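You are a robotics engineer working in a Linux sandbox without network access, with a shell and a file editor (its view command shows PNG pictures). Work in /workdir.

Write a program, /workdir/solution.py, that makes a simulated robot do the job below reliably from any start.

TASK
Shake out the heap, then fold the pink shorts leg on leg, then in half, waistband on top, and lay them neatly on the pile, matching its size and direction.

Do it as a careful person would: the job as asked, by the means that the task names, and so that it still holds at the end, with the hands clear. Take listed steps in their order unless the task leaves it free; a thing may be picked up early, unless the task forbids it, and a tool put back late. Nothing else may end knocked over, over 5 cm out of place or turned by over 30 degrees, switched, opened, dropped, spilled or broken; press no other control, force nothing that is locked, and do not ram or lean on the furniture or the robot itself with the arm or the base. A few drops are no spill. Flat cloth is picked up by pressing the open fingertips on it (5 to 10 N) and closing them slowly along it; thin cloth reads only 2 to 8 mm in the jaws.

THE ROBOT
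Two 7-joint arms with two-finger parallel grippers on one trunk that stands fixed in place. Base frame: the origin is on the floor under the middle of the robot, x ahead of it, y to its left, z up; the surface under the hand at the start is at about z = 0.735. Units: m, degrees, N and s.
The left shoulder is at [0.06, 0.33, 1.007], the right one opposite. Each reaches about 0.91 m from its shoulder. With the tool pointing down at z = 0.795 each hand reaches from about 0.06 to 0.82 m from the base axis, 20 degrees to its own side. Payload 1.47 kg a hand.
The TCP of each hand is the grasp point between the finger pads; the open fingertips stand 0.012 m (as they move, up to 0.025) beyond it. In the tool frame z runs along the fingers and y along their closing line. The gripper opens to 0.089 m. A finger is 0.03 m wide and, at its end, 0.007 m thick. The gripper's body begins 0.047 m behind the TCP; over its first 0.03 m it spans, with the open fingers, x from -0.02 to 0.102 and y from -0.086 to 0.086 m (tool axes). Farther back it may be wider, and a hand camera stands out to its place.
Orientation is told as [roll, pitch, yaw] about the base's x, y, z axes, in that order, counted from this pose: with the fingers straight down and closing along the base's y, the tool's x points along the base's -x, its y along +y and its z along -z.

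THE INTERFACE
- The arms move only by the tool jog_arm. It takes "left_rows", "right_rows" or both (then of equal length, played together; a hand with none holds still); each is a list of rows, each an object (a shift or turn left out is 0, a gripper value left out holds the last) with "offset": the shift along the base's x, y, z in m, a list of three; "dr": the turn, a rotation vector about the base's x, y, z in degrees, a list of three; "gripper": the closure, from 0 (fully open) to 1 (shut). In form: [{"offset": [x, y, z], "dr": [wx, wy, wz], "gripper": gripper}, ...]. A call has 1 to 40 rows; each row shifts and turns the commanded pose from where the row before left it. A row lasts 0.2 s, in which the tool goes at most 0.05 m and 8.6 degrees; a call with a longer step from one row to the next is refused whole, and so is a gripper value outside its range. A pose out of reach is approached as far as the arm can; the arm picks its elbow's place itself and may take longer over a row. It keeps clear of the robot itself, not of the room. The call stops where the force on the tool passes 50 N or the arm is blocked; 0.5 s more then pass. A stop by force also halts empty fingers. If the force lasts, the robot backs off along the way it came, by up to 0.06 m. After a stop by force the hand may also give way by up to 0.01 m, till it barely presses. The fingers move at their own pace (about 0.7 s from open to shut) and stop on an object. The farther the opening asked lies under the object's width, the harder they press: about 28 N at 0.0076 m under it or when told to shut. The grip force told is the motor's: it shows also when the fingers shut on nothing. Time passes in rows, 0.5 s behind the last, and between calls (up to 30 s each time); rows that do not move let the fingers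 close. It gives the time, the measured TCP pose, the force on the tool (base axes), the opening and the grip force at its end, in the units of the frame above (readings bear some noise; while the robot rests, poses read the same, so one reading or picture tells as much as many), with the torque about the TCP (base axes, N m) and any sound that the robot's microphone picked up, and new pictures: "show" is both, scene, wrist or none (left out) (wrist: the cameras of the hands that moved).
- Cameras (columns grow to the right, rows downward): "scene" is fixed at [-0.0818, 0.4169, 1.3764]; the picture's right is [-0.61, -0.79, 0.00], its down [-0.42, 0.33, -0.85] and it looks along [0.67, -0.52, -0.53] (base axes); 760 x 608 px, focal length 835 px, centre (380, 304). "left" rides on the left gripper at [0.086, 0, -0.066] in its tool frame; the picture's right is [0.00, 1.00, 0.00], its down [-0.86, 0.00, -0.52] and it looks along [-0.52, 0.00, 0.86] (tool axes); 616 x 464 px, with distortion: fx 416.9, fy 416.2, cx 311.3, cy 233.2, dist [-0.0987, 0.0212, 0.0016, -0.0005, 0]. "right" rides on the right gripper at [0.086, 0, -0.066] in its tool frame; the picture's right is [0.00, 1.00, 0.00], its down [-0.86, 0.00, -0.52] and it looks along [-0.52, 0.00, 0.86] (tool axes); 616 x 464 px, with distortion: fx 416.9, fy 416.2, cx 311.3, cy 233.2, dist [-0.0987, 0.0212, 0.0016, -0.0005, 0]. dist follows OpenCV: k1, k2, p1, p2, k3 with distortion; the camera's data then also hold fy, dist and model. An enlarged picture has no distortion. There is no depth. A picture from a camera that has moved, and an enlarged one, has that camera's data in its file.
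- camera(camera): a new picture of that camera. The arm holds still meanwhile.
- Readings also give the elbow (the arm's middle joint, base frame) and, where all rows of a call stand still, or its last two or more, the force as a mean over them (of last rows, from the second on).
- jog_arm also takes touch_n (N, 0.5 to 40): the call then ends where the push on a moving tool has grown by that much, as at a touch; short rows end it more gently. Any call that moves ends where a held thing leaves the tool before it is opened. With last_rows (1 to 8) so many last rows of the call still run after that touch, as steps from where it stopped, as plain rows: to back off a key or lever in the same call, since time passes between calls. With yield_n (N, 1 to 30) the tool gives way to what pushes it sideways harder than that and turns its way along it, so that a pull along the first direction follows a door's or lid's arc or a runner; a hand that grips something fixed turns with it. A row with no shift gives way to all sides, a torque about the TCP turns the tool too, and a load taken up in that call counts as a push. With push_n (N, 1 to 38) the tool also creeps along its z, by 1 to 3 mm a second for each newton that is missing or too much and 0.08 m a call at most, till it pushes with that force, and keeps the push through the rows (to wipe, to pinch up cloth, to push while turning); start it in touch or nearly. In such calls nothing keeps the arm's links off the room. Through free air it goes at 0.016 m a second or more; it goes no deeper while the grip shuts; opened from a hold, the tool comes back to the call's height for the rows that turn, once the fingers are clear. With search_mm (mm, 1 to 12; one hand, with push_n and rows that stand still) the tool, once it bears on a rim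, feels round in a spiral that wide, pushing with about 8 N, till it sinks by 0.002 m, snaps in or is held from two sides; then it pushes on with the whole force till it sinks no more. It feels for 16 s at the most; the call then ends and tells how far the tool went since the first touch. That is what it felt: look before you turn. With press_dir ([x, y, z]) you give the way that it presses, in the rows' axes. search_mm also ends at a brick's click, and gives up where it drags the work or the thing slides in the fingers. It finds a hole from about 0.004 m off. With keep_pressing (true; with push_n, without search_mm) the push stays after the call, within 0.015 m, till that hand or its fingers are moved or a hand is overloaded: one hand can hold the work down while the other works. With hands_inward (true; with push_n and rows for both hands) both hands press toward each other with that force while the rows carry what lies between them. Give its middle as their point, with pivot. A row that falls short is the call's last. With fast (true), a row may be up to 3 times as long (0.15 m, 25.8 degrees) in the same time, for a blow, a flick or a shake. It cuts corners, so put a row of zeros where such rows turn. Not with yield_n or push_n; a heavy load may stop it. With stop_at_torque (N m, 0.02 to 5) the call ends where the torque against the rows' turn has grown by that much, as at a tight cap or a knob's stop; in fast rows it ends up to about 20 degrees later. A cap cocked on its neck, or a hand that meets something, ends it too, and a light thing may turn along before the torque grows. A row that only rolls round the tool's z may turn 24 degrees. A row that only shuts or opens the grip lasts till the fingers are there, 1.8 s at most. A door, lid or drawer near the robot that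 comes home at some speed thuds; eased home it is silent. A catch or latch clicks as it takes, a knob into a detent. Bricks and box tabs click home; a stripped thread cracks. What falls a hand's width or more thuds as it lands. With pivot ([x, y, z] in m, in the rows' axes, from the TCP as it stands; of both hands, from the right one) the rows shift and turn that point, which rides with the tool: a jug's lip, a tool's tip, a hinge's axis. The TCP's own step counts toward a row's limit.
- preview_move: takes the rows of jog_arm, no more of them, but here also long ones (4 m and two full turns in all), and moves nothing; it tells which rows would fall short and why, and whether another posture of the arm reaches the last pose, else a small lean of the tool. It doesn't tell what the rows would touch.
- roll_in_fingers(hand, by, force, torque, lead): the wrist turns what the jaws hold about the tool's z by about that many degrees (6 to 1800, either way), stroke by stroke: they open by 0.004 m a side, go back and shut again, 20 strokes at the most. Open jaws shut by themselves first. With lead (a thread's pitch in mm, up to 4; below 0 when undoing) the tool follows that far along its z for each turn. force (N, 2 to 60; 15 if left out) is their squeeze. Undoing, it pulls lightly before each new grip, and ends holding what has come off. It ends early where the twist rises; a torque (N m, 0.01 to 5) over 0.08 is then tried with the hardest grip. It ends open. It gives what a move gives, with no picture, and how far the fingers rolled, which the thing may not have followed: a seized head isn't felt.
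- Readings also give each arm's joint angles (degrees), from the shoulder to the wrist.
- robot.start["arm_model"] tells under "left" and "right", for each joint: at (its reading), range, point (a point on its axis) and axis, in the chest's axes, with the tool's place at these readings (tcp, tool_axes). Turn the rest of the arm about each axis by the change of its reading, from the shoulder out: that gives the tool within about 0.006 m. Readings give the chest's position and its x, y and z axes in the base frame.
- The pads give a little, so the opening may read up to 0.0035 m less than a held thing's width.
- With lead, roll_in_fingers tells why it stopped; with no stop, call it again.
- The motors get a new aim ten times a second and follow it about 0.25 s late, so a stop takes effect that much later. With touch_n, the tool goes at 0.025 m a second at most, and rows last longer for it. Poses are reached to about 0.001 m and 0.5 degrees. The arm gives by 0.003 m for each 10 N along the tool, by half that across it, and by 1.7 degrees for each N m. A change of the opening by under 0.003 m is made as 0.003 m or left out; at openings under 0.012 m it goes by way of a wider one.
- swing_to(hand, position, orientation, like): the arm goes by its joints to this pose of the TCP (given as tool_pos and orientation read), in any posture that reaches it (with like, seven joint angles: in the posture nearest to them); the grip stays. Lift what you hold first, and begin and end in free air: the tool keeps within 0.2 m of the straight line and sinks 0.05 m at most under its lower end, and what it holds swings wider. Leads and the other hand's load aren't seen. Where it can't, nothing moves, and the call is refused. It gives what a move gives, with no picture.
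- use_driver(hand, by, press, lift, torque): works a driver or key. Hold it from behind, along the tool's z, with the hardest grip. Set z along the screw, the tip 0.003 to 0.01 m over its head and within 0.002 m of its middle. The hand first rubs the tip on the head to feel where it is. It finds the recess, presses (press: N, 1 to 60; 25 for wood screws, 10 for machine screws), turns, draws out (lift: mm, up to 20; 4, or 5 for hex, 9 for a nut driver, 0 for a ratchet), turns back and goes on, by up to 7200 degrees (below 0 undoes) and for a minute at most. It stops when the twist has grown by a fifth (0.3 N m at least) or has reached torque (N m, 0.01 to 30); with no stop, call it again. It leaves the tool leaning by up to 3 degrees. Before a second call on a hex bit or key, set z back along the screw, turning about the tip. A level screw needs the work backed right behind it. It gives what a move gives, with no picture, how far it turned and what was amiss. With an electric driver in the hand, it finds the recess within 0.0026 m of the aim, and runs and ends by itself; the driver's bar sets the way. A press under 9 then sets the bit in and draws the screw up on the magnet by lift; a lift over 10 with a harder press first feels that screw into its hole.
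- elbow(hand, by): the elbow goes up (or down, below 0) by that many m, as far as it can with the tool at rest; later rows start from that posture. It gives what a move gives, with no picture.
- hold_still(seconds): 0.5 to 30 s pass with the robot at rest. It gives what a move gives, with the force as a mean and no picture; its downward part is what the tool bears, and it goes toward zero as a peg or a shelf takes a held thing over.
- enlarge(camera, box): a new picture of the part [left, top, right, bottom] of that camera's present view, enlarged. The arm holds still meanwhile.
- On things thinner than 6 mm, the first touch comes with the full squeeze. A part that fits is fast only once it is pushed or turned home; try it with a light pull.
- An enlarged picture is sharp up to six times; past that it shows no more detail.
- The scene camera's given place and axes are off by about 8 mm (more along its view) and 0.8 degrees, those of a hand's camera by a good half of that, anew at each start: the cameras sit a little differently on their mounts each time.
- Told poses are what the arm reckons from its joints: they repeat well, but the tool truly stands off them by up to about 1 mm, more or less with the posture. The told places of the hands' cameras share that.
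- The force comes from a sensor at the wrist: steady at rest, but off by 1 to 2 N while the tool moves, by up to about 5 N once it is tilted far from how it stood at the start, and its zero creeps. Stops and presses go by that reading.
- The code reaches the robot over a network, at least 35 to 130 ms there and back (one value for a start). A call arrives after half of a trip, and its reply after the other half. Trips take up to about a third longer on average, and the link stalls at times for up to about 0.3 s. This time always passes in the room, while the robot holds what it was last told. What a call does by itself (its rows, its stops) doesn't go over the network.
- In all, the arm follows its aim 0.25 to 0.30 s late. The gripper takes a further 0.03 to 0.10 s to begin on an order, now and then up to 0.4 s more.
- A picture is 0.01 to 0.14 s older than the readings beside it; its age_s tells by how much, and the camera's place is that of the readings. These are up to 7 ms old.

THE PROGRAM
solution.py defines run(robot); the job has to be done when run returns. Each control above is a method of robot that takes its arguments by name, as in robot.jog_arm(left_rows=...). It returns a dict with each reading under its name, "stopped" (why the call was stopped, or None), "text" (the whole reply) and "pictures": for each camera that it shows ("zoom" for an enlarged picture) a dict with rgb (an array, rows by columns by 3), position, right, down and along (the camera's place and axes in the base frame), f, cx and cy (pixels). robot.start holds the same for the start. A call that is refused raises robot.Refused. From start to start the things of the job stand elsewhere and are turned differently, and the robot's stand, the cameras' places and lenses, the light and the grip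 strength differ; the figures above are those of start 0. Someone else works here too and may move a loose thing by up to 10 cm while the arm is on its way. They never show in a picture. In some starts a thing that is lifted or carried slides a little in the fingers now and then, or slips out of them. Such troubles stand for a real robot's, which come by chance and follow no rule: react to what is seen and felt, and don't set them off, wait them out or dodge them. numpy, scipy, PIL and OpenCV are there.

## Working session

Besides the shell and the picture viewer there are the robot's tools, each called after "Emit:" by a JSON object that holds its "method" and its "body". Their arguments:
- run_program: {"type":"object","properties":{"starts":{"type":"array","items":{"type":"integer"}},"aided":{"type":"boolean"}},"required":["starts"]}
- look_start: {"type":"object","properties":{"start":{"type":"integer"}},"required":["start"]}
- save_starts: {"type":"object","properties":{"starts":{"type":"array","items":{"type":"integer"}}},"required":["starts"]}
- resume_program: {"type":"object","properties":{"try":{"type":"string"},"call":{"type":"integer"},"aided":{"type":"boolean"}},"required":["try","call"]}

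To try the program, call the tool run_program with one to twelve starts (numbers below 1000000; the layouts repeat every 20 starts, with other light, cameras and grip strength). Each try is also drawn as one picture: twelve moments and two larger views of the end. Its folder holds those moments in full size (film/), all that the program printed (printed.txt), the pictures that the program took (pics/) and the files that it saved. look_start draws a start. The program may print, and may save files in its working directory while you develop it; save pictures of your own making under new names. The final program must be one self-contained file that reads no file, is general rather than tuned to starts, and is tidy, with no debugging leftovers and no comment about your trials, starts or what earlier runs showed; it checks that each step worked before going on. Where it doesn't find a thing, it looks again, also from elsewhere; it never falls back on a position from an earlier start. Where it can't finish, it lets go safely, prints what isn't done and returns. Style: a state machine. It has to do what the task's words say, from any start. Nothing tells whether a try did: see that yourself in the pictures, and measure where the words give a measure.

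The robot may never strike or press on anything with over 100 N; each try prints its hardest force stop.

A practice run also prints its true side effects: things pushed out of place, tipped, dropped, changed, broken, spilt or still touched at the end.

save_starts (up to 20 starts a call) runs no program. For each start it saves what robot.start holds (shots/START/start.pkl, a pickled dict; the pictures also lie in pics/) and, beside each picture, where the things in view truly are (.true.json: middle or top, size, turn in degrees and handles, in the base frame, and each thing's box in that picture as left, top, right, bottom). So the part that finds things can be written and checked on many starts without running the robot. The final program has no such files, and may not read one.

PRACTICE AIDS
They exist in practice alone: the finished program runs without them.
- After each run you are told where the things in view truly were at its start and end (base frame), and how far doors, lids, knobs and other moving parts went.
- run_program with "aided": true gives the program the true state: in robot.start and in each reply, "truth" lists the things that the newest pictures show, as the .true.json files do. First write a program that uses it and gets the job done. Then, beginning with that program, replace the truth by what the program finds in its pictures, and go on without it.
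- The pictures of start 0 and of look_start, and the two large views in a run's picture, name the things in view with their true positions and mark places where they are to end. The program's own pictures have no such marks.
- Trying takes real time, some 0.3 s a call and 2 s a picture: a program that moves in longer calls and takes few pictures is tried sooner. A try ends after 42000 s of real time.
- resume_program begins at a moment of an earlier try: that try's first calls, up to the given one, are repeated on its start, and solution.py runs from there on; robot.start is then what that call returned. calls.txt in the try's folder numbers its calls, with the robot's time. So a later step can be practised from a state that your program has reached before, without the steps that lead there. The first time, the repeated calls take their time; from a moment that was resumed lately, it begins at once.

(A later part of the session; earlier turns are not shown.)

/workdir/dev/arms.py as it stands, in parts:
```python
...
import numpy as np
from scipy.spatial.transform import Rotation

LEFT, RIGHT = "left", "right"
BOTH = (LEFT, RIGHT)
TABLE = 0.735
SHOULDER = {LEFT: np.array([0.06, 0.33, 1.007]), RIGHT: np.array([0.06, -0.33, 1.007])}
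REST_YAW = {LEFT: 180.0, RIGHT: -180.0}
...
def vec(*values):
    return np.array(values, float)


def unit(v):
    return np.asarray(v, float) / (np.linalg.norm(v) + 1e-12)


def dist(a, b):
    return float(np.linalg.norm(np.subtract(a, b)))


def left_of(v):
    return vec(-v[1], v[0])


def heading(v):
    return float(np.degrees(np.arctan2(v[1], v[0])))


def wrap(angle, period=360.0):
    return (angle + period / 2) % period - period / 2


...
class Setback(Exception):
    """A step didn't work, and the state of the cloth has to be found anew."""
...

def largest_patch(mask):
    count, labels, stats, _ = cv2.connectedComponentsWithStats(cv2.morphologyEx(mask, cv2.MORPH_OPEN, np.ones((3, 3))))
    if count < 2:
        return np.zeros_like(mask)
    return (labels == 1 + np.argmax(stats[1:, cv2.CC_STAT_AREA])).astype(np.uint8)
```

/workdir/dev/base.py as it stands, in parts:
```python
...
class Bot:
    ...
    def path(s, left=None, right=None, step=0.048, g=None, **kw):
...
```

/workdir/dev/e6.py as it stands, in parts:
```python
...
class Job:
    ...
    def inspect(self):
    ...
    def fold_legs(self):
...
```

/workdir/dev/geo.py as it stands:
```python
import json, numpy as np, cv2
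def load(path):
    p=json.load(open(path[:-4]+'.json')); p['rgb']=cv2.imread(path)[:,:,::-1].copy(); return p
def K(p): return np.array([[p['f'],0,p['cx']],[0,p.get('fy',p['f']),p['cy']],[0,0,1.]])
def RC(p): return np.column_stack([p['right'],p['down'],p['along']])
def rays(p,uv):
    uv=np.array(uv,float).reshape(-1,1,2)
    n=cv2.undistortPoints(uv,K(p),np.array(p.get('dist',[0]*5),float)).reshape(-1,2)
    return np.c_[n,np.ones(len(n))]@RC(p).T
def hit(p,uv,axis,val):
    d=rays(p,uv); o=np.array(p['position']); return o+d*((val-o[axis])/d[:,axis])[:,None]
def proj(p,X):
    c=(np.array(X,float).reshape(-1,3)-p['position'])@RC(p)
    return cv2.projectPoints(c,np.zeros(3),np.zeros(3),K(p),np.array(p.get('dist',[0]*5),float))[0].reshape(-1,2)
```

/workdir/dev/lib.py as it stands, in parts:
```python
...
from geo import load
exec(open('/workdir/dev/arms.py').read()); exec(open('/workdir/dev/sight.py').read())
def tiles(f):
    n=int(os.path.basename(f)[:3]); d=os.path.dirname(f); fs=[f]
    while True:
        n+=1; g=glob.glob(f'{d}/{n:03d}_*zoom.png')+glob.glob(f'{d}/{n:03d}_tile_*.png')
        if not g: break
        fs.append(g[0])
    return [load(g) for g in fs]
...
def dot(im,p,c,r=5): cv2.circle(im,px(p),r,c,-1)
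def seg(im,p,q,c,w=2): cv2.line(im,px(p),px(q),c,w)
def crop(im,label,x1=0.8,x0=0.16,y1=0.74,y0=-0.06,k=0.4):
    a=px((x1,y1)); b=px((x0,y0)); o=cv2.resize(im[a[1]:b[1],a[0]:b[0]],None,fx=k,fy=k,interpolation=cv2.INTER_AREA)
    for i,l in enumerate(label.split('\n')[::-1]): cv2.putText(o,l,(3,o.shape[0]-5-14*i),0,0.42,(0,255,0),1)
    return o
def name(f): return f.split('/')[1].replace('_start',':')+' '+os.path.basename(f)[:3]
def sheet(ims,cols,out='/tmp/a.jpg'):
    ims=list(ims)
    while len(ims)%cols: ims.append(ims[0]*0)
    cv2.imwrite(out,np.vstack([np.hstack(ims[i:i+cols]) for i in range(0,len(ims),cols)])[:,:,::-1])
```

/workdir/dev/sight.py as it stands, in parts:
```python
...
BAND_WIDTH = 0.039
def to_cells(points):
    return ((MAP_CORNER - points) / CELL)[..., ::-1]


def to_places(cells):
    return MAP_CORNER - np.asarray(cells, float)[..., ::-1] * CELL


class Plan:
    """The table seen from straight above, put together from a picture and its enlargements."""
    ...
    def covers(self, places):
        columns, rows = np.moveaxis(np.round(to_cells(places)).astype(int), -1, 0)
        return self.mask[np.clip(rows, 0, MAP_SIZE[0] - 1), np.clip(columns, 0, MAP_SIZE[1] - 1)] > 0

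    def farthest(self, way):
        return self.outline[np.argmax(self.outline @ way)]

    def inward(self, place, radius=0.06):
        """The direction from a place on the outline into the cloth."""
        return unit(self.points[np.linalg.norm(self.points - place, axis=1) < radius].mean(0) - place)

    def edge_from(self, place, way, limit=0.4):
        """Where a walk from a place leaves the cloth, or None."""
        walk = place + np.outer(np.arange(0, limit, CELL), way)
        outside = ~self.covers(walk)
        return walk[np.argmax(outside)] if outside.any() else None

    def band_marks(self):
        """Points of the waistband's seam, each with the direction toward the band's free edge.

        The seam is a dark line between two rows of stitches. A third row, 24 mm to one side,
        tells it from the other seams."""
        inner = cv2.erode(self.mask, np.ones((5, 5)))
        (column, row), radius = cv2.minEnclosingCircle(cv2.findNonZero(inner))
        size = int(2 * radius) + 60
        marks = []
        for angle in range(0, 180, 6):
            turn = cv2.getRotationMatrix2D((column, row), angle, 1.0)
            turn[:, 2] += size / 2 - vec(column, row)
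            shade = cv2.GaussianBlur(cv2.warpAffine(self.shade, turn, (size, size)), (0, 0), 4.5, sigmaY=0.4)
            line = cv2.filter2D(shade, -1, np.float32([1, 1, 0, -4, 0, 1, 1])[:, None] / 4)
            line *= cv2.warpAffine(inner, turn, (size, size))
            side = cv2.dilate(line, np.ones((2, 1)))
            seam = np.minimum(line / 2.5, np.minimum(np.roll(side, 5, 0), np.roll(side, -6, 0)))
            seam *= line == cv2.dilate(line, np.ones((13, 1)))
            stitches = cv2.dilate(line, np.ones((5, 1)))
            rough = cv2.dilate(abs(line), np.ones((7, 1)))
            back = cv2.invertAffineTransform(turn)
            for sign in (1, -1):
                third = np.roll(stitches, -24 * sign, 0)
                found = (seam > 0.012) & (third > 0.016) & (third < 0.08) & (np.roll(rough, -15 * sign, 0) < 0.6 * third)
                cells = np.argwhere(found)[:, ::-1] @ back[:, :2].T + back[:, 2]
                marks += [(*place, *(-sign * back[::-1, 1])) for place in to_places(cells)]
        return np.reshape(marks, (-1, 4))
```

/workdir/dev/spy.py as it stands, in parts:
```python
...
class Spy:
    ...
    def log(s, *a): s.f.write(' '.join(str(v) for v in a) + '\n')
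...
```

View /tmp/a.jpg

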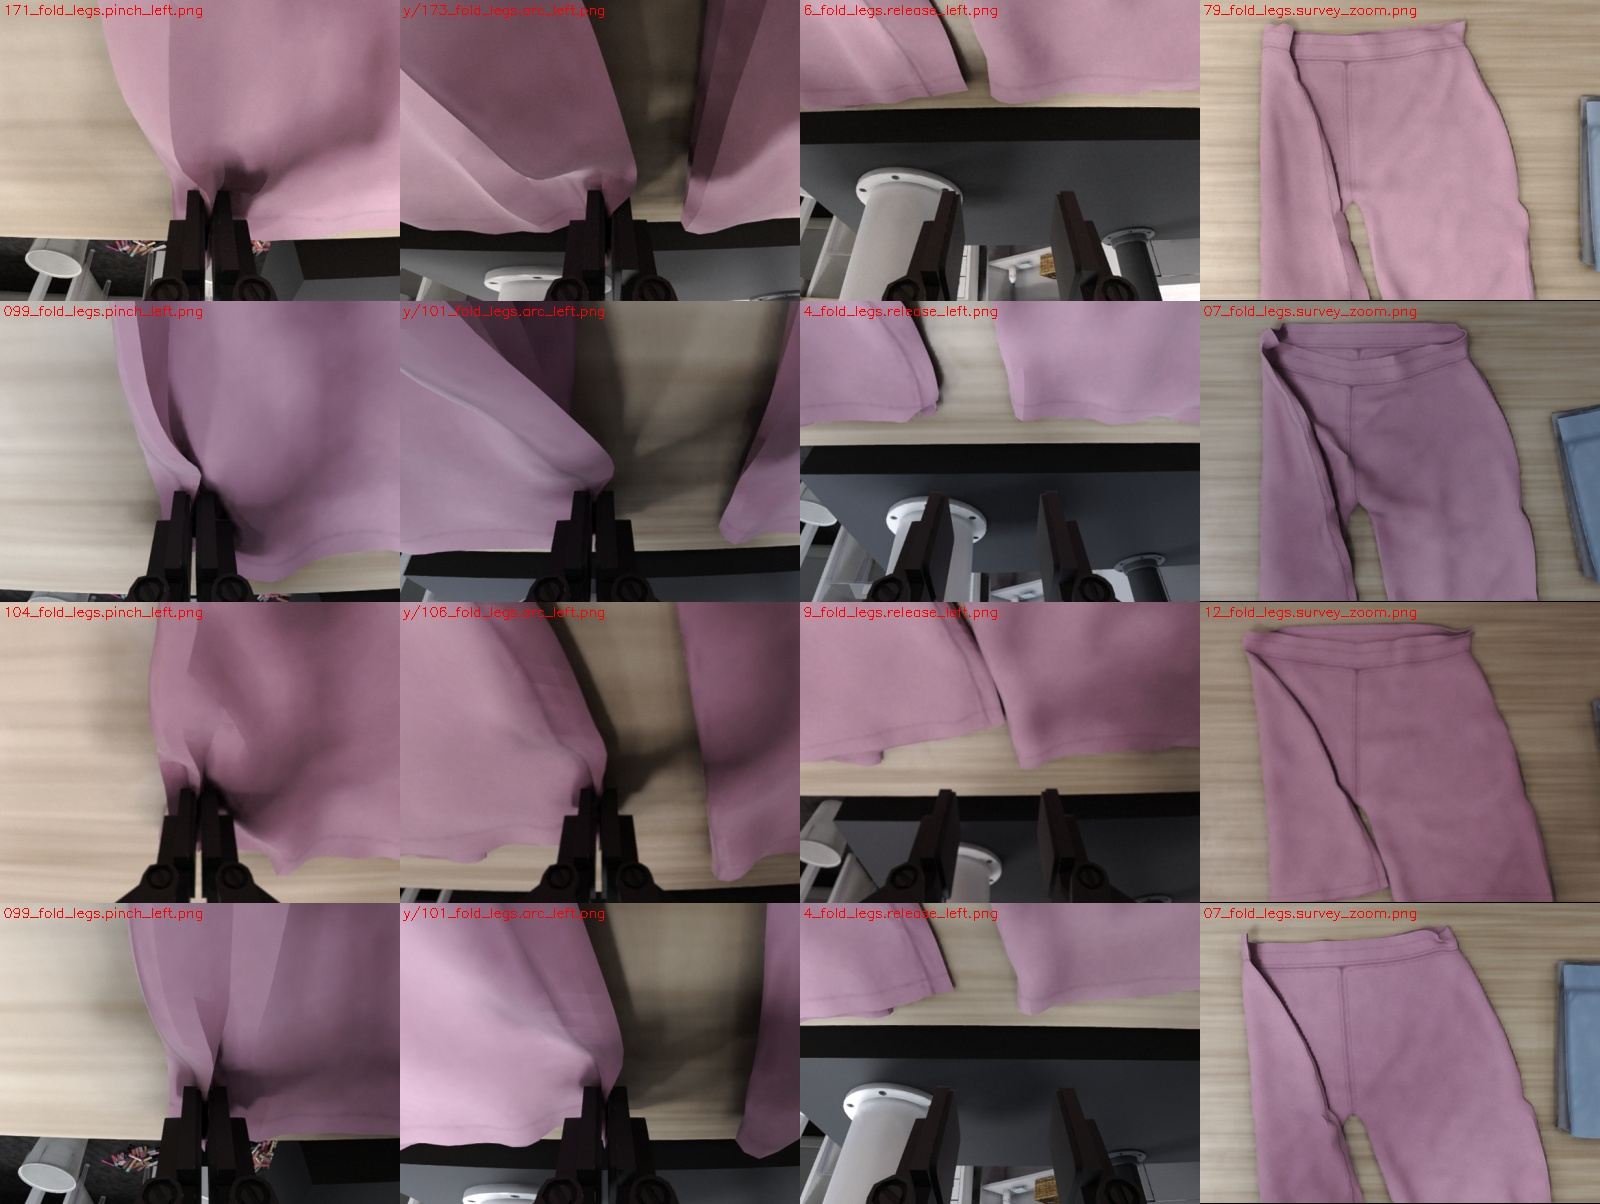

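```bash
cd /workdir && python3 - <<'E'
s=open('dev/sight.py').read()
s=s[:s.index('    def band_marks')]+'''    def band_marks(self):
        """Points of the waistband's seam, and for each the direction toward the band's free edge.

        The seam is a dark line between two rows of stitches. A third row, 24 mm to one side,
        tells it from the other seams."""
        middle, radius = cv2.minEnclosingCircle(to_cells(self.outline).astype(np.float32))
        size = int(2 * radius) + 70
        places, ways = [], []
        for angle in range(0, 180, 6):
            turn = cv2.getRotationMatrix2D(middle, angle, 1.0)
            turn[:, 2] += size / 2 - vec(*middle)
            back = cv2.invertAffineTransform(turn)
            line = cv2.sepFilter2D(cv2.warpAffine(self.shade, turn, (size, size)), -1,
                                   cv2.getGaussianKernel(21, 4.5), vec(1, 1, 0, -4, 0, 1, 1) / 4)
            rows, columns = np.nonzero(line[30:-30] > 0.03)
            found = to_places(np.c_[columns, rows + 30] @ back[:, :2].T + back[:, 2])
            profiles = line[rows[:, None] + np.arange(61), columns[:, None]]
            for sign in (1, -1):
                across, way = profiles[:, ::sign], -sign * back[::-1, 1]
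                third = across[:, 52:57].max(1)
                good = ((across[:, 30] >= across[:, 24:37].max(1))
                        & (np.minimum(across[:, 24:26].max(1), across[:, 35:37].max(1)) > 0.012)
                        & (third > 0.016) & (third < 0.08) & (abs(across[:, 42:49]).max(1) < 0.6 * third)
                        & self.covers(found - way * 0.008) & self.covers(found + way * 0.028))
                places += list(found[good])
                ways += [way] * int(good.sum())
        return np.reshape(places, (-1, 2)), np.reshape(ways, (-1, 2))

    def band(self):
        """The longest run of the waistband's seam, in order, with directions toward the free edge."""
        places, ways = self.band_marks()
        if len(places) < 30:
            return places[:0], ways[:0]
        places, ways = places[::2], ways[::2]
        steps = places[:, None] - places
        lengths = np.linalg.norm(steps, axis=2)
        aside = abs(np.sum(steps * (ways[:, None] + ways), axis=2)) / 2
        linked = (lengths < 0.09) & (aside < 0.003 + 0.15 * lengths) & (ways @ ways.T > 0.9 - 3 * lengths)
        backed = (linked & (lengths < 0.015)).sum(1) >= 8
        labels = connected_components(linked & backed & backed[:, None])[1]
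        run = np.flatnonzero(labels == np.argmax(np.bincount(labels)))
        run = run[np.argsort(places[run] @ left_of(ways[run].mean(0)))]
        near = (linked & (lengths < 0.025))[np.ix_(run, run)]
        return places[run], np.array([unit(way) for way in near @ ways[run]])

    def band_grips(self, places, ways):
        """The two outermost places where the waistband's edge lies bare, each with the way inward."""
        grips = []
        for sign in (1, -1):
            for place, way in list(zip(places, ways))[::-sign][::3]:
                along = left_of(way) * sign
                side = self.edge_from(place + way * 0.02, along, 0.04)
                place = place - along * 0.015 if side is None else side - way * 0.02 - along * 0.018
                edge = self.edge_from(place + way * 0.02, way, 0.05)
                if edge is not None:
                    depth = np.clip((edge - place) @ way, BAND_WIDTH - 0.012, BAND_WIDTH + 0.008)
                    grips.append((place + way * depth, -way))
                    break
        return grips


class Flat:
    """Landmarks of shorts that lie spread out with the waistband away from the robot."""

    def __init__(self, plan):
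        self.waist = {hand: plan.farthest(bearing(30 * side)) for hand, side in SIDE.items()}
        self.hem = {hand: plan.farthest(bearing(130 * side)) for hand, side in SIDE.items()}
        self.top = (self.waist[LEFT] + self.waist[RIGHT]) / 2
        first, last = (np.argmin(np.linalg.norm(plan.outline - self.hem[hand], axis=1)) for hand in BOTH)
        inseam = np.roll(plan.outline, -first, 0)[:(last - first) % len(plan.outline) + 1]
        self.up = left_of(unit(self.waist[RIGHT] - self.waist[LEFT]))
        fork = int(np.argmax(inseam @ self.up))
        self.crotch = inseam[inseam @ self.up > inseam[fork] @ self.up - 0.012].mean(0)
        self.inner_hem = {hand: leg[np.argmax(leg @ bearing(-130 * SIDE[hand]))]
                          for hand, leg in ((LEFT, inseam[:fork + 1]), (RIGHT, inseam[fork:]))}
        self.area = plan.area

    def measures(self):
        rise = self.top - self.crotch
        return [dist(*self.waist.values()), rise @ self.up, rise @ left_of(self.up), self.area,
                *(dist(self.waist[hand], self.hem[hand]) for hand in BOTH),
                *(dist(self.hem[hand], self.inner_hem[hand]) for hand in BOTH),
                *(dist(self.crotch, self.inner_hem[hand]) for hand in BOTH)]


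class Pile:
    """The pile's rectangle; `up` points from its fold to its waistband."""

    def __init__(self, plan):
        self.outline = plan.outline
        middle, size, angle = cv2.minAreaRect(plan.outline.astype(np.float32))
        self.middle = vec(*middle)
        axes = [bearing(angle + 90 * k) for k in range(4)]
        self.up = min(axes, key=lambda up: np.max((plan.outline - self.middle) @ (up - left_of(up))))
        for _ in range(2):
            frame = np.column_stack([self.up, left_of(self.up)])
            along, across = ((plan.outline - self.middle) @ frame).T
            fold = (along < along.min() + 0.02) & (abs(across - 0.015) < 0.1)
            side = (across > across.max() - 0.02) & (abs(along) < 0.1)
            if min(fold.sum(), side.sum()) < 100:
                raise Setback("the pile doesn't show whole")
            slope = np.polyfit(along[side], across[side], 1)[0] - np.polyfit(across[fold], along[fold], 1)[0]
            self.size = vec(np.ptp(along), np.ptp(across))
            self.middle = self.middle + frame @ vec(along.max() + along.min(), across.max() + across.min()) / 2
            self.up = unit(frame @ vec(1, slope / 2))
'''
open('dev/sight.py','w').write(s)
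a=open('dev/arms.py').read()
a=a.replace('from scipy.spatial','from scipy.sparse.csgraph import connected_components\nfrom scipy.spatial')
a=a.replace('TABLE = 0.735\n','SIDE = {LEFT: 1, RIGHT: -1}\nTABLE = 0.735\n')
a=a.replace('def wrap(','def bearing(angle):\n    return vec(np.cos(np.radians(angle)), np.sin(np.radians(angle)))\n\n\ndef wrap(')
a=a.replace('def largest_patch','''def is_blue(rgb):
    red, _, blue = cv2.split(cv2.GaussianBlur(rgb, (0, 0), 0.8).astype(np.float32) + 4)
    return ((blue > 1.15 * red) & (blue > 50)).astype(np.uint8)


def largest_patch''')
open('dev/arms.py','w').write(a)
E
cat > /tmp/b.py <<'E'
import sys; sys.path.insert(0,'/workdir/dev')
from lib import *
ims=[]
for f in sys.argv[1:]:
    ps=tiles(f); t0=time.time(); P=Plan(ps,0.742); t1=time.time(); B,W=P.band(); G=P.band_grips(B,W); t2=time.time()
    im=P.rgb.copy()
    for m,w in zip(B,W): seg(im,m,m+w*0.012,(255,255,0),1)
    if ps[0].get('truth'):
        for c in ps[0]['truth']['own_corners'][2:]: dot(im,c,(0,0,255))
    for p,d in G: seg(im,p,p+d*0.033,(255,0,0),5)
    ims.append(crop(im,name(f)+' %d'%len(B)+(' %.2f'%dist(G[0][0],G[1][0]) if len(G)==2 else '')))
print(t1-t0,t2-t1); sheet(ims,5)
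E
python3 /tmp/b.py $(cat /tmp/l.txt)
cat > /tmp/d.py <<'E'
import sys; sys.path.insert(0,'/workdir/dev')
from lib import *
np.set_printoptions(precision=3,suppress=True,linewidth=200)
for f in sorted(glob.glob('runs/010*/my/002_begin_right.png')):
    p=load(f); P=Pile(Plan([p],0.765,is_blue)); t=p['pile']; u=P.up; d=P.middle-t['centre'][:2]
    print(name(f),vec(d@u,d@left_of(u)),round(heading(u)-t['yaw']-90,1),P.size)
for f in sorted(glob.glob('runs/010*/my/*inspect.survey_left.png')+glob.glob('runs/010*/my/*fold_legs.survey_left.png')):
    ps=tiles(f)
    if ps[0]['truth']['lies_open']>0.66:
        F=Flat(Plan(ps,0.742)); print(name(f),ps[0]['truth']['lies_open'],np.array(F.measures()),round(heading(F.up)),round(dist(*F.hem.values()),3))
E
python3 /tmp/d.py
```

```text
0.15352988243103027 0.4241812229156494
010:0 002 [-0.002  0.004] -0.7 [0.277 0.309]
010:1 002 [0.001 0.007] -0.3 [0.272 0.305]
010:10 002 [-0.002 -0.003] -0.8 [0.274 0.308]
010:11 002 [-0.005  0.001] -0.1 [0.269 0.299]
010:12 002 [-0.004  0.005] -1.5 [0.271 0.302]
010:14 002 [-0.002 -0.   ] -0.8 [0.27  0.302]
010:15 002 [ 0.003 -0.002] -0.8 [0.27  0.302]
010:2 002 [0.001 0.002] -1.0 [0.266 0.299]
010:3 002 [-0.     0.004] -0.3 [0.272 0.304]
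010:4 002 [0.006 0.006] -0.2 [0.267 0.298]
010:5 002 [-0.006  0.002] -0.8 [0.269 0.302]
010:7 002 [-0.002  0.005] -0.4 [0.268 0.301]
010:0 082 0.75 [0.374 0.267 0.067 0.184 0.463 0.384 0.245 0.149 0.133 0.166] -5 0.485
010:0 131 0.71 [0.63  0.385 0.058 0.173 0.482 0.418 0.196 0.141 0.006 0.006] -8 0.327
010:0 142 0.71 [0.651 0.395 0.036 0.174 0.481 0.441 0.197 0.14  0.007 0.007] -6 0.328
010:0 164 0.92 [ 0.372  0.289 -0.002  0.225  0.484  0.486  0.25   0.249  0.185  0.181] 2 0.581
010:0 178 0.74 [ 0.317  0.292 -0.027  0.181  0.468  0.487  0.181  0.238  0.177  0.182] 2 0.438
010:1 048 0.71 [0.63  0.399 0.08  0.171 0.457 0.422 0.241 0.063 0.029 0.029] 1 0.304
010:1 059 0.72 [0.648 0.414 0.035 0.176 0.452 0.441 0.326 0.    0.127 0.127] 2 0.326
010:1 081 0.91 [0.343 0.289 0.017 0.223 0.475 0.49  0.25  0.213 0.183 0.189] -1 0.539
010:1 092 0.93 [0.337 0.293 0.016 0.226 0.478 0.483 0.249 0.221 0.184 0.185] -1 0.574
010:1 106 0.75 [ 0.304  0.289 -0.01   0.182  0.459  0.484  0.149  0.218  0.171  0.184] 1 0.428
010:10 081 0.93 [0.367 0.29  0.001 0.227 0.479 0.486 0.251 0.252 0.184 0.185] -1 0.58
010:10 092 0.94 [0.361 0.294 0.002 0.229 0.475 0.482 0.256 0.254 0.183 0.184] -1 0.624
010:11 081 0.95 [0.374 0.287 0.002 0.229 0.487 0.479 0.257 0.253 0.18  0.18 ] -2 0.582
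010:11 097 0.95 [0.373 0.29  0.001 0.229 0.481 0.478 0.262 0.263 0.177 0.183] -2 0.613
010:15 048 0.68 [0.622 0.242 0.234 0.166 0.456 0.242 0.403 0.    0.023 0.023] -2 0.403
010:15 059 0.69 [0.653 0.242 0.224 0.168 0.457 0.249 0.406 0.    0.02  0.02 ] -1 0.406
010:15 095 0.67 [0.397 0.304 0.237 0.167 0.446 0.317 0.441 0.    0.072 0.072] -3 0.441
010:3 077 0.89 [ 0.353  0.293 -0.006  0.214  0.46   0.49   0.221  0.246  0.172  0.184] -3 0.556
010:4 105 0.92 [0.363 0.287 0.002 0.22  0.47  0.476 0.235 0.248 0.179 0.186] -1 0.569
010:4 116 0.93 [0.358 0.29  0.001 0.222 0.472 0.471 0.244 0.251 0.179 0.186] -1 0.613
010:5 059 0.67 [0.639 0.352 0.168 0.16  0.405 0.368 0.36  0.    0.023 0.023] -1 0.36
010:5 081 0.93 [ 0.364  0.285 -0.01   0.222  0.447  0.475  0.245  0.251  0.176  0.183] 0 0.589
010:5 097 0.92 [ 0.356  0.289 -0.008  0.219  0.446  0.459  0.24   0.252  0.181  0.183] -1 0.649
010:5 111 0.76 [0.358 0.419 0.029 0.182 0.442 0.459 0.187 0.252 0.012 0.042] 1 0.452
010:7 081 0.94 [0.371 0.293 0.01  0.232 0.482 0.492 0.265 0.241 0.185 0.183] 5 0.576
010:7 092 0.95 [0.364 0.296 0.012 0.235 0.48  0.489 0.268 0.25  0.186 0.189] 3 0.625
010:7 106 0.77 [0.327 0.301 0.003 0.189 0.482 0.49  0.166 0.251 0.163 0.185] 2 0.465
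```

View /tmp/a.jpg

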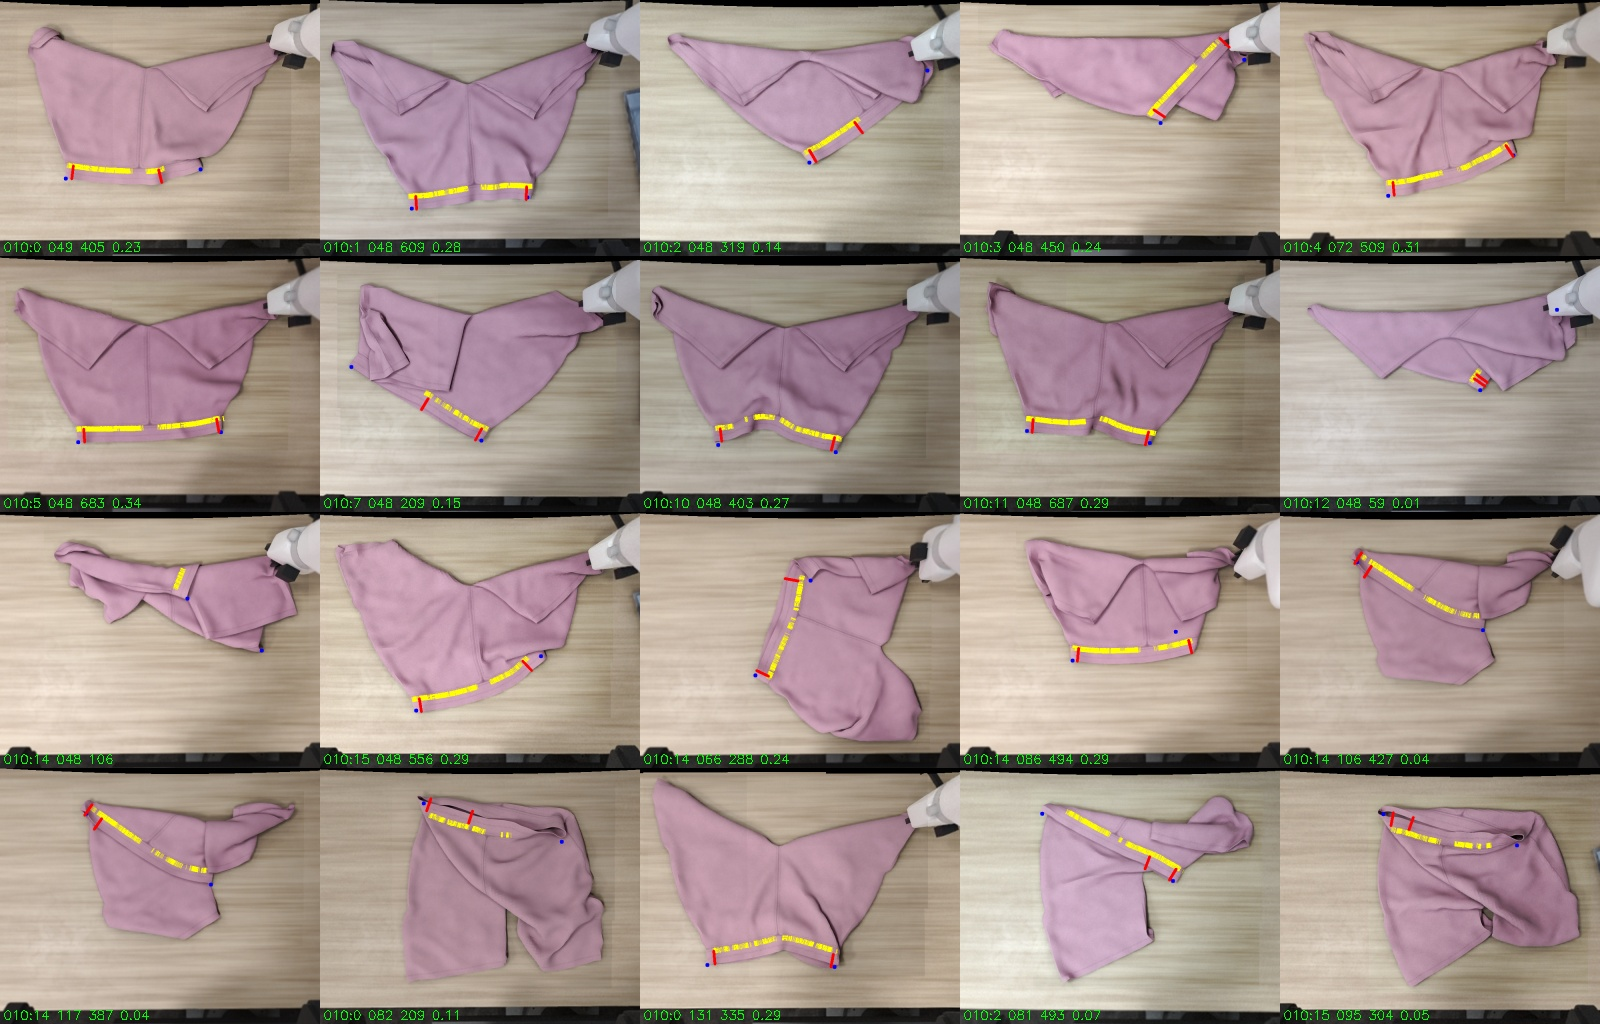

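```bash
cd /workdir && cat dev/mock2.py; cat /tmp/t.py; cat dev/kin.py | head -60; python3 -c "
import pickle,glob
f=glob.glob('shots/*/start.pkl')[0]; s=pickle.load(open(f,'rb')); print([j['range'] for j in s['arm_model']['left']['joints']] if 'joints' in s['arm_model']['left'] else s['arm_model']['left'])"
```

```text
"""Offline stand-in for e6-style programs: kinematics + clearances."""
import sys, os, numpy as np, cv2, json, pickle
sys.path.insert(0,'/workdir/dev')
import mock
from mock import Mock, fkj
def segd(a,b,c,d):
    t=np.linspace(0,1,8)[:,None]; P=a+(b-a)*t; Q=c+(d-c)*t
    return np.linalg.norm(P[:,None]-Q[None],axis=2).min()
class M2(Mock):
    poly=np.array([[.69,.47],[.69,.11],[.41,.02],[.22,0],[.22,.24],[.41,.29],[.22,.34],[.22,.58],[.41,.56]])
    def jog_arm(s,**kw):
        r=super().jog_arm(**kw); L={}
        for h in ('left','right'):
            pts,ax,t,R=fkj(h,s.q[h]); L[h]=[pts[1],pts[3],pts[5],t-0.247*R[:,2],t-0.05*R[:,2]]
        d=min(segd(L['left'][i],L['left'][i+1],L['right'][j],L['right'][j+1]) for i in range(4) for j in range(4))
        if d<0.2 or max(s.q['left'][3],s.q['right'][3])>165: print(s.n,sys._getframe(4).f_code.co_name,'arms',round(d,3),'q4',round(s.q['left'][3]),round(s.q['right'][3]),s.p['left'].round(2),s.p['right'].round(2))
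        return r
    def preview_move(s,**kw): return {'text':'ok'}
    def pict(s,c):
        p=super().pict(c)
        if c!='scene':
            im=np.full((464,616,3),(190,170,140),np.uint8); cv2.fillPoly(im,[s.g['to_pixels'](p,s.poly,0.74).astype(np.int32)],(190,130,160)); p['rgb']=im
        return p
def setup(st):
    os.makedirs(f'/tmp/mock_start{st}',exist_ok=True); os.chdir(f'/tmp/mock_start{st}'); os.system('rm -rf log.txt my')
    g={}; exec(compile(open('/workdir/solution.py').read(),'solution.py','exec'),g); m=M2(int(st)%20); m.g=g
    return g,m
import sys; sys.path.insert(0,'/workdir/dev')
from mock2 import *
for st in sys.argv[1:]:
    g,m=setup(st); spy=g['Spy'](m); j=g['Job'](spy); A=np.array
    def S(f,poly=None,c=None,neck=None):
        if poly is not None: m.poly=A(poly)
        if c is not None: spy.truth['own_corners']=[list(p)+[.74] for p in c]; spy.truth['neck']=list((A(c[2])+A(c[3]))/2)
        print('--',f,m.n,round(m.d['t'],1)); getattr(j,f)()
    S('begin'); S('pick',[[.4,0],[.65,0],[.62,.2],[.4,.2]]); S('pick_tip',[[.37,.1],[.5,.4],[.37,.75],[.3,.4]]); S('take_other'); S('spread')
    S('survey',[[.67,.05],[.67,.7],[.25,.33]]); S('take_apex'); S('spread')
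    S('survey',[[.67,.1],[.67,.6],[.22,.6],[.33,.05]],[[.67,.6],[.22,.6],[.33,.05],[.67,.1]]); j.let_go(); S('take_waist'); S('spread')
    S('survey',M2.poly,[[.22,0],[.22,.58],[.69,.47],[.69,.11]]); S('take_waist'); S('spread'); S('survey')
    fc=j.flat_corners; cnt=[0]
    def fake():
        c=fc().copy()
        if j.arms.readings['t']>t0+(8 if int(st)%3==0 else 19): c[1]=[.23,.26]
        return c
    t0=j.arms.readings['t']; j.flat_corners=fake
    S('fold_legs'); S('survey',[[.69,.29],[.69,.11],[.41,.02],[.22,0],[.22,.24],[.41,.29]]); S('fold_half'); print(m.d['t'])
import pickle, numpy as np
from scipy.spatial.transform import Rotation as Rot
S=pickle.load(open('/workdir/shots/0/start.pkl','rb')); M=S['arm_model']
def fk(h,q):
    m=M[h]; R=np.eye(3); t=np.array([0,0,1.007]); pts=[]
    for p,a,q0,qi in zip(m['point'],m['axis'],m['at'],q):
        p=np.array(p); a=np.array(a)/np.linalg.norm(a)
        pts.append(R@p+t)
        r=Rot.from_rotvec(a*np.radians(qi-q0)).as_matrix()
        t=R@(p-r@p)+t; R=R@r
    return np.array(pts), R@np.array(m['tcp'])+t, R@np.array(m['tool_axes']).T
{'at': [83.84, -37.08, -48.23, 121.34, -26.87, 85.87, -135.88], 'range': [[-175.0, 175.0], [-116.0, 118.0], [-175.0, 175.0], [-3.0, 181.0], [-175.0, 175.0], [-95.0, 178.0], [-175.0, 175.0]], 'point': [[0.06, 0.33, 0.0], [0.06, 0.33, 0.0], [0.041, 0.5056, 0.2338], [0.083, 0.4821, 0.2548], [0.356, 0.2658, 0.2992], [0.356, 0.2658, 0.2992], [0.4106, 0.2129, 0.2022]], 'axis': [[0.0, 0.0, -1.0], [0.9942, 0.1073, 0.0], [0.0647, -0.5994, -0.7978], [0.5984, 0.6631, -0.4497], [-0.7157, 0.6947, 0.072], [0.6966, 0.7175, 0.0012], [-0.0008, -0.0009, 1.0]], 'slides': [False, False, False, False, False, False, False], 'tcp': [0.4107, 0.213, 0.0524], 'tool_axes': [[-1.0, 0.0007, -0.0008], [0.0007, 1.0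, 0.0009], [0.0008, 0.0009, -1.0]]}
```

```bash
cd /workdir && cat dev/mock.py; python3 - <<'E'
import re,glob,ast,numpy as np
R=[]
for f in glob.glob('runs/0[01]*/log.txt'):
    for l in open(f):
        m=re.match(r'    ([lr]) (\[.*?\]) (\[.*?\]) w \S+ F \[.*?\] q (\[.*?\])',l)
        if m:
            try: p,o,q=[ast.literal_eval(m[i]) for i in (2,3,4)]; R.append((m[1],p,o,q))
            except: pass
for h in 'lr':
    A=sorted([r for r in R if r[0]==h],key=lambda r:r[3][6])
    print(h,[ (a[1],a[2],a[3][6]) for a in A[:1]+A[len(A)//20:len(A)//20+1]+A[-30::10]+A[-1:]])
E
```

```text
"""Offline stand-in: kinematics only, to catch coding slips and check reach/clearance."""
import sys, pickle, json, numpy as np, os
sys.path.insert(0,'/workdir/dev')
from scipy.spatial.transform import Rotation as Rot
from kin import M
R0=np.diag([-1.,1,-1])
def fkj(h,q):
    m=M[h]; R=np.eye(3); t=np.array([0,0,1.007]); pts=[]; ax=[]
    for p,a,q0,qi in zip(m['point'],m['axis'],m['at'],q):
        p=np.array(p); a=np.array(a)/np.linalg.norm(a); pts.append(R@p+t); ax.append(R@a)
        th=np.radians(qi-q0); Kx=np.array([[0,-a[2],a[1]],[a[2],0,-a[0]],[-a[1],a[0],0]]); r=np.eye(3)+np.sin(th)*Kx+(1-np.cos(th))*Kx@Kx
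        t=R@(p-r@p)+t; R=R@r
    return np.array(pts),np.array(ax),R@np.array(m['tcp'])+t,R@np.array(m['tool_axes']).T
def ik(h,q,p,Q,it=40):
    q=np.array(q,float); lo,hi=np.array(M[h]['range']).T
    for _ in range(it):
        pts,ax,t,R=fkj(h,q); e=np.r_[p-t,0.3*Rot.from_matrix(Q@R.T).as_rotvec()]
        if np.linalg.norm(e)<2e-4: break
        J=np.vstack([np.cross(ax,t-pts).T,0.3*ax.T]); dq=np.degrees(J.T@np.linalg.solve(J@J.T+4e-4*np.eye(6),e))
        q=np.clip(q+dq*min(1,10/np.abs(dq).max()),lo,hi)
    return q,np.linalg.norm(e),pts
class Mock:
    class Refused(Exception): pass
    def __init__(s,st):
        s.start=pickle.load(open(f'/workdir/shots/{st}/start.pkl','rb')); s.start['truth']=json.load(open(f'/workdir/shots/{st}/pics/000_scene.true.json'))['things']
        s.d=dict(s.start); s.n=0; s.T={}
        s.p={h:np.array(s.d[h+'_tool_pos']) for h in ('left','right')}; s.R={h:Rot.from_euler('xyz',s.d[h+'_orientation'],degrees=True).as_matrix()@R0 for h in s.p}; s.q={h:s.d[h+'_joint angles'] for h in s.p}
    def jog_arm(s,left_rows=None,right_rows=None,fast=False,show=None,**kw):
        s.n+=1; bad={}
        for h,rows in (('left',left_rows),('right',right_rows)):
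            if rows is None: continue
            assert 1<=len(rows)<=40
            for i,r in enumerate(rows):
                d=np.array(r.get('offset',[0,0,0])); w=np.array(r.get('dr',[0,0,0])); k=3 if fast else 1
                assert np.linalg.norm(d)<=0.05*k and np.linalg.norm(w)<=8.6*k,(s.n,r)
                s.p[h]=s.p[h]+d; s.R[h]=Rot.from_rotvec(w,degrees=True).as_matrix()@s.R[h]
                s.q[h],e,pts=ik(h,s.q[h],s.p[h],s.R[h])
                if e>0.003: bad[h+' reach']=(i,round(e,3),s.p[h].round(2),s.q[h].round())
                for x in (pts[5],pts[6],pts[5]+(pts[6]-pts[5])@s.R[h][:,:2]@s.R[h][:,:2].T,s.p[h]+s.R[h]@[0.086,0,-0.066]):
                    if np.hypot(max(0.62-x[0],0),max(1.33-x[2],x[2]-1.37,0))<0.075: bad[h+' shelf']=(i,x.round(2))
                if pts[3][1]<-0.40: bad[h+' elbow']=(i,pts[3].round(2))
                if 'gripper' in r: s.d[h+'_grip_width']=max(0.004,0.089*(1-r['gripper']))
            s.T[h]=s.p[h]; s.d[h+'_tool_pos']=s.p[h].round(4).tolist(); s.d[h+'_orientation']=Rot.from_matrix(s.R[h]@R0).as_euler('xyz',degrees=True).round(1).tolist(); s.d[h+'_joint angles']=list(s.q[h]); s.d[h+'_elbow']=pts[3].tolist()
        s.d['t']+=0.5+0.2*len(left_rows or right_rows)
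        if bad: print(s.n,bad)
        r=dict(s.d); r['text']=''; r['pictures']={c:s.pict(c) for c in ('left','right')} if show else {}
        return r
    def pict(s,c):
        p=dict(s.start['pictures'][c]); im=np.full((464,616,3),(190,170,140),np.uint8); im[200:260,250:360]=(190,130,160); p['rgb']=im
        if c!='scene':
            C=s.R[c]@np.column_stack([[0,1,0],[-0.8563,0,-0.5165],[-0.5165,0,0.8563]]); p.update(position=s.p[c]+s.R[c]@[0.086,0,-0.066],right=C[:,0],down=C[:,1],along=C[:,2])
        return p
    def camera(s,camera): s.n+=1; return {'pictures':{camera:s.pict(camera)},'text':''}
    def enlarge(s,camera,box): s.n+=1; return {'pictures':{'zoom':s.pict(camera)},'text':''}
if __name__=='__main__':
    src=open('/workdir/solution.py').read()
    for st in sys.argv[1:]:
        os.makedirs(f'/tmp/mock_start{st}',exist_ok=True); os.chdir(f'/tmp/mock_start{st}'); os.system('rm -rf log.txt my')
        g={}; exec(compile(src,'solution.py','exec'),g); m=Mock(int(st)%20); g['run'](m); print('start',st,'t',m.d['t'],'calls',m.n)
l [([0.4204, 0.5602, 0.7892], [45, 0, 0], -175), ([0.6789, 0.5264, 0.7677], [62, 0, 0], -111), ([0.4077, 0.1287, 0.7707], [254, 1, 0], 106), ([0.4391, 0.2507, 1.4493], [273, 40, 0], 113), ([0.44, 0.2507, 1.4491], [290, 31, 0], 123), ([0.3952, -0.1205, 0.8018], [270, 40, 0], 175)]
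r [([0.3952, -0.3179, 0.8035], [-90, 40, 0], -89), ([0.717, 0.116, 0.8691], [-105, 25, 7], -20), ([0.6614, 0.0508, 0.7788], [-272, 16, 1], 147), ([0.364, 0.1568, 1.2453], [-270, 15, 24], 148), ([0.3398, 0.0512, 1.2695], [-272, 4, 5], 152), ([0.3234, 0.0526, 1.2838], [-300, 4, 6], 175)]
```

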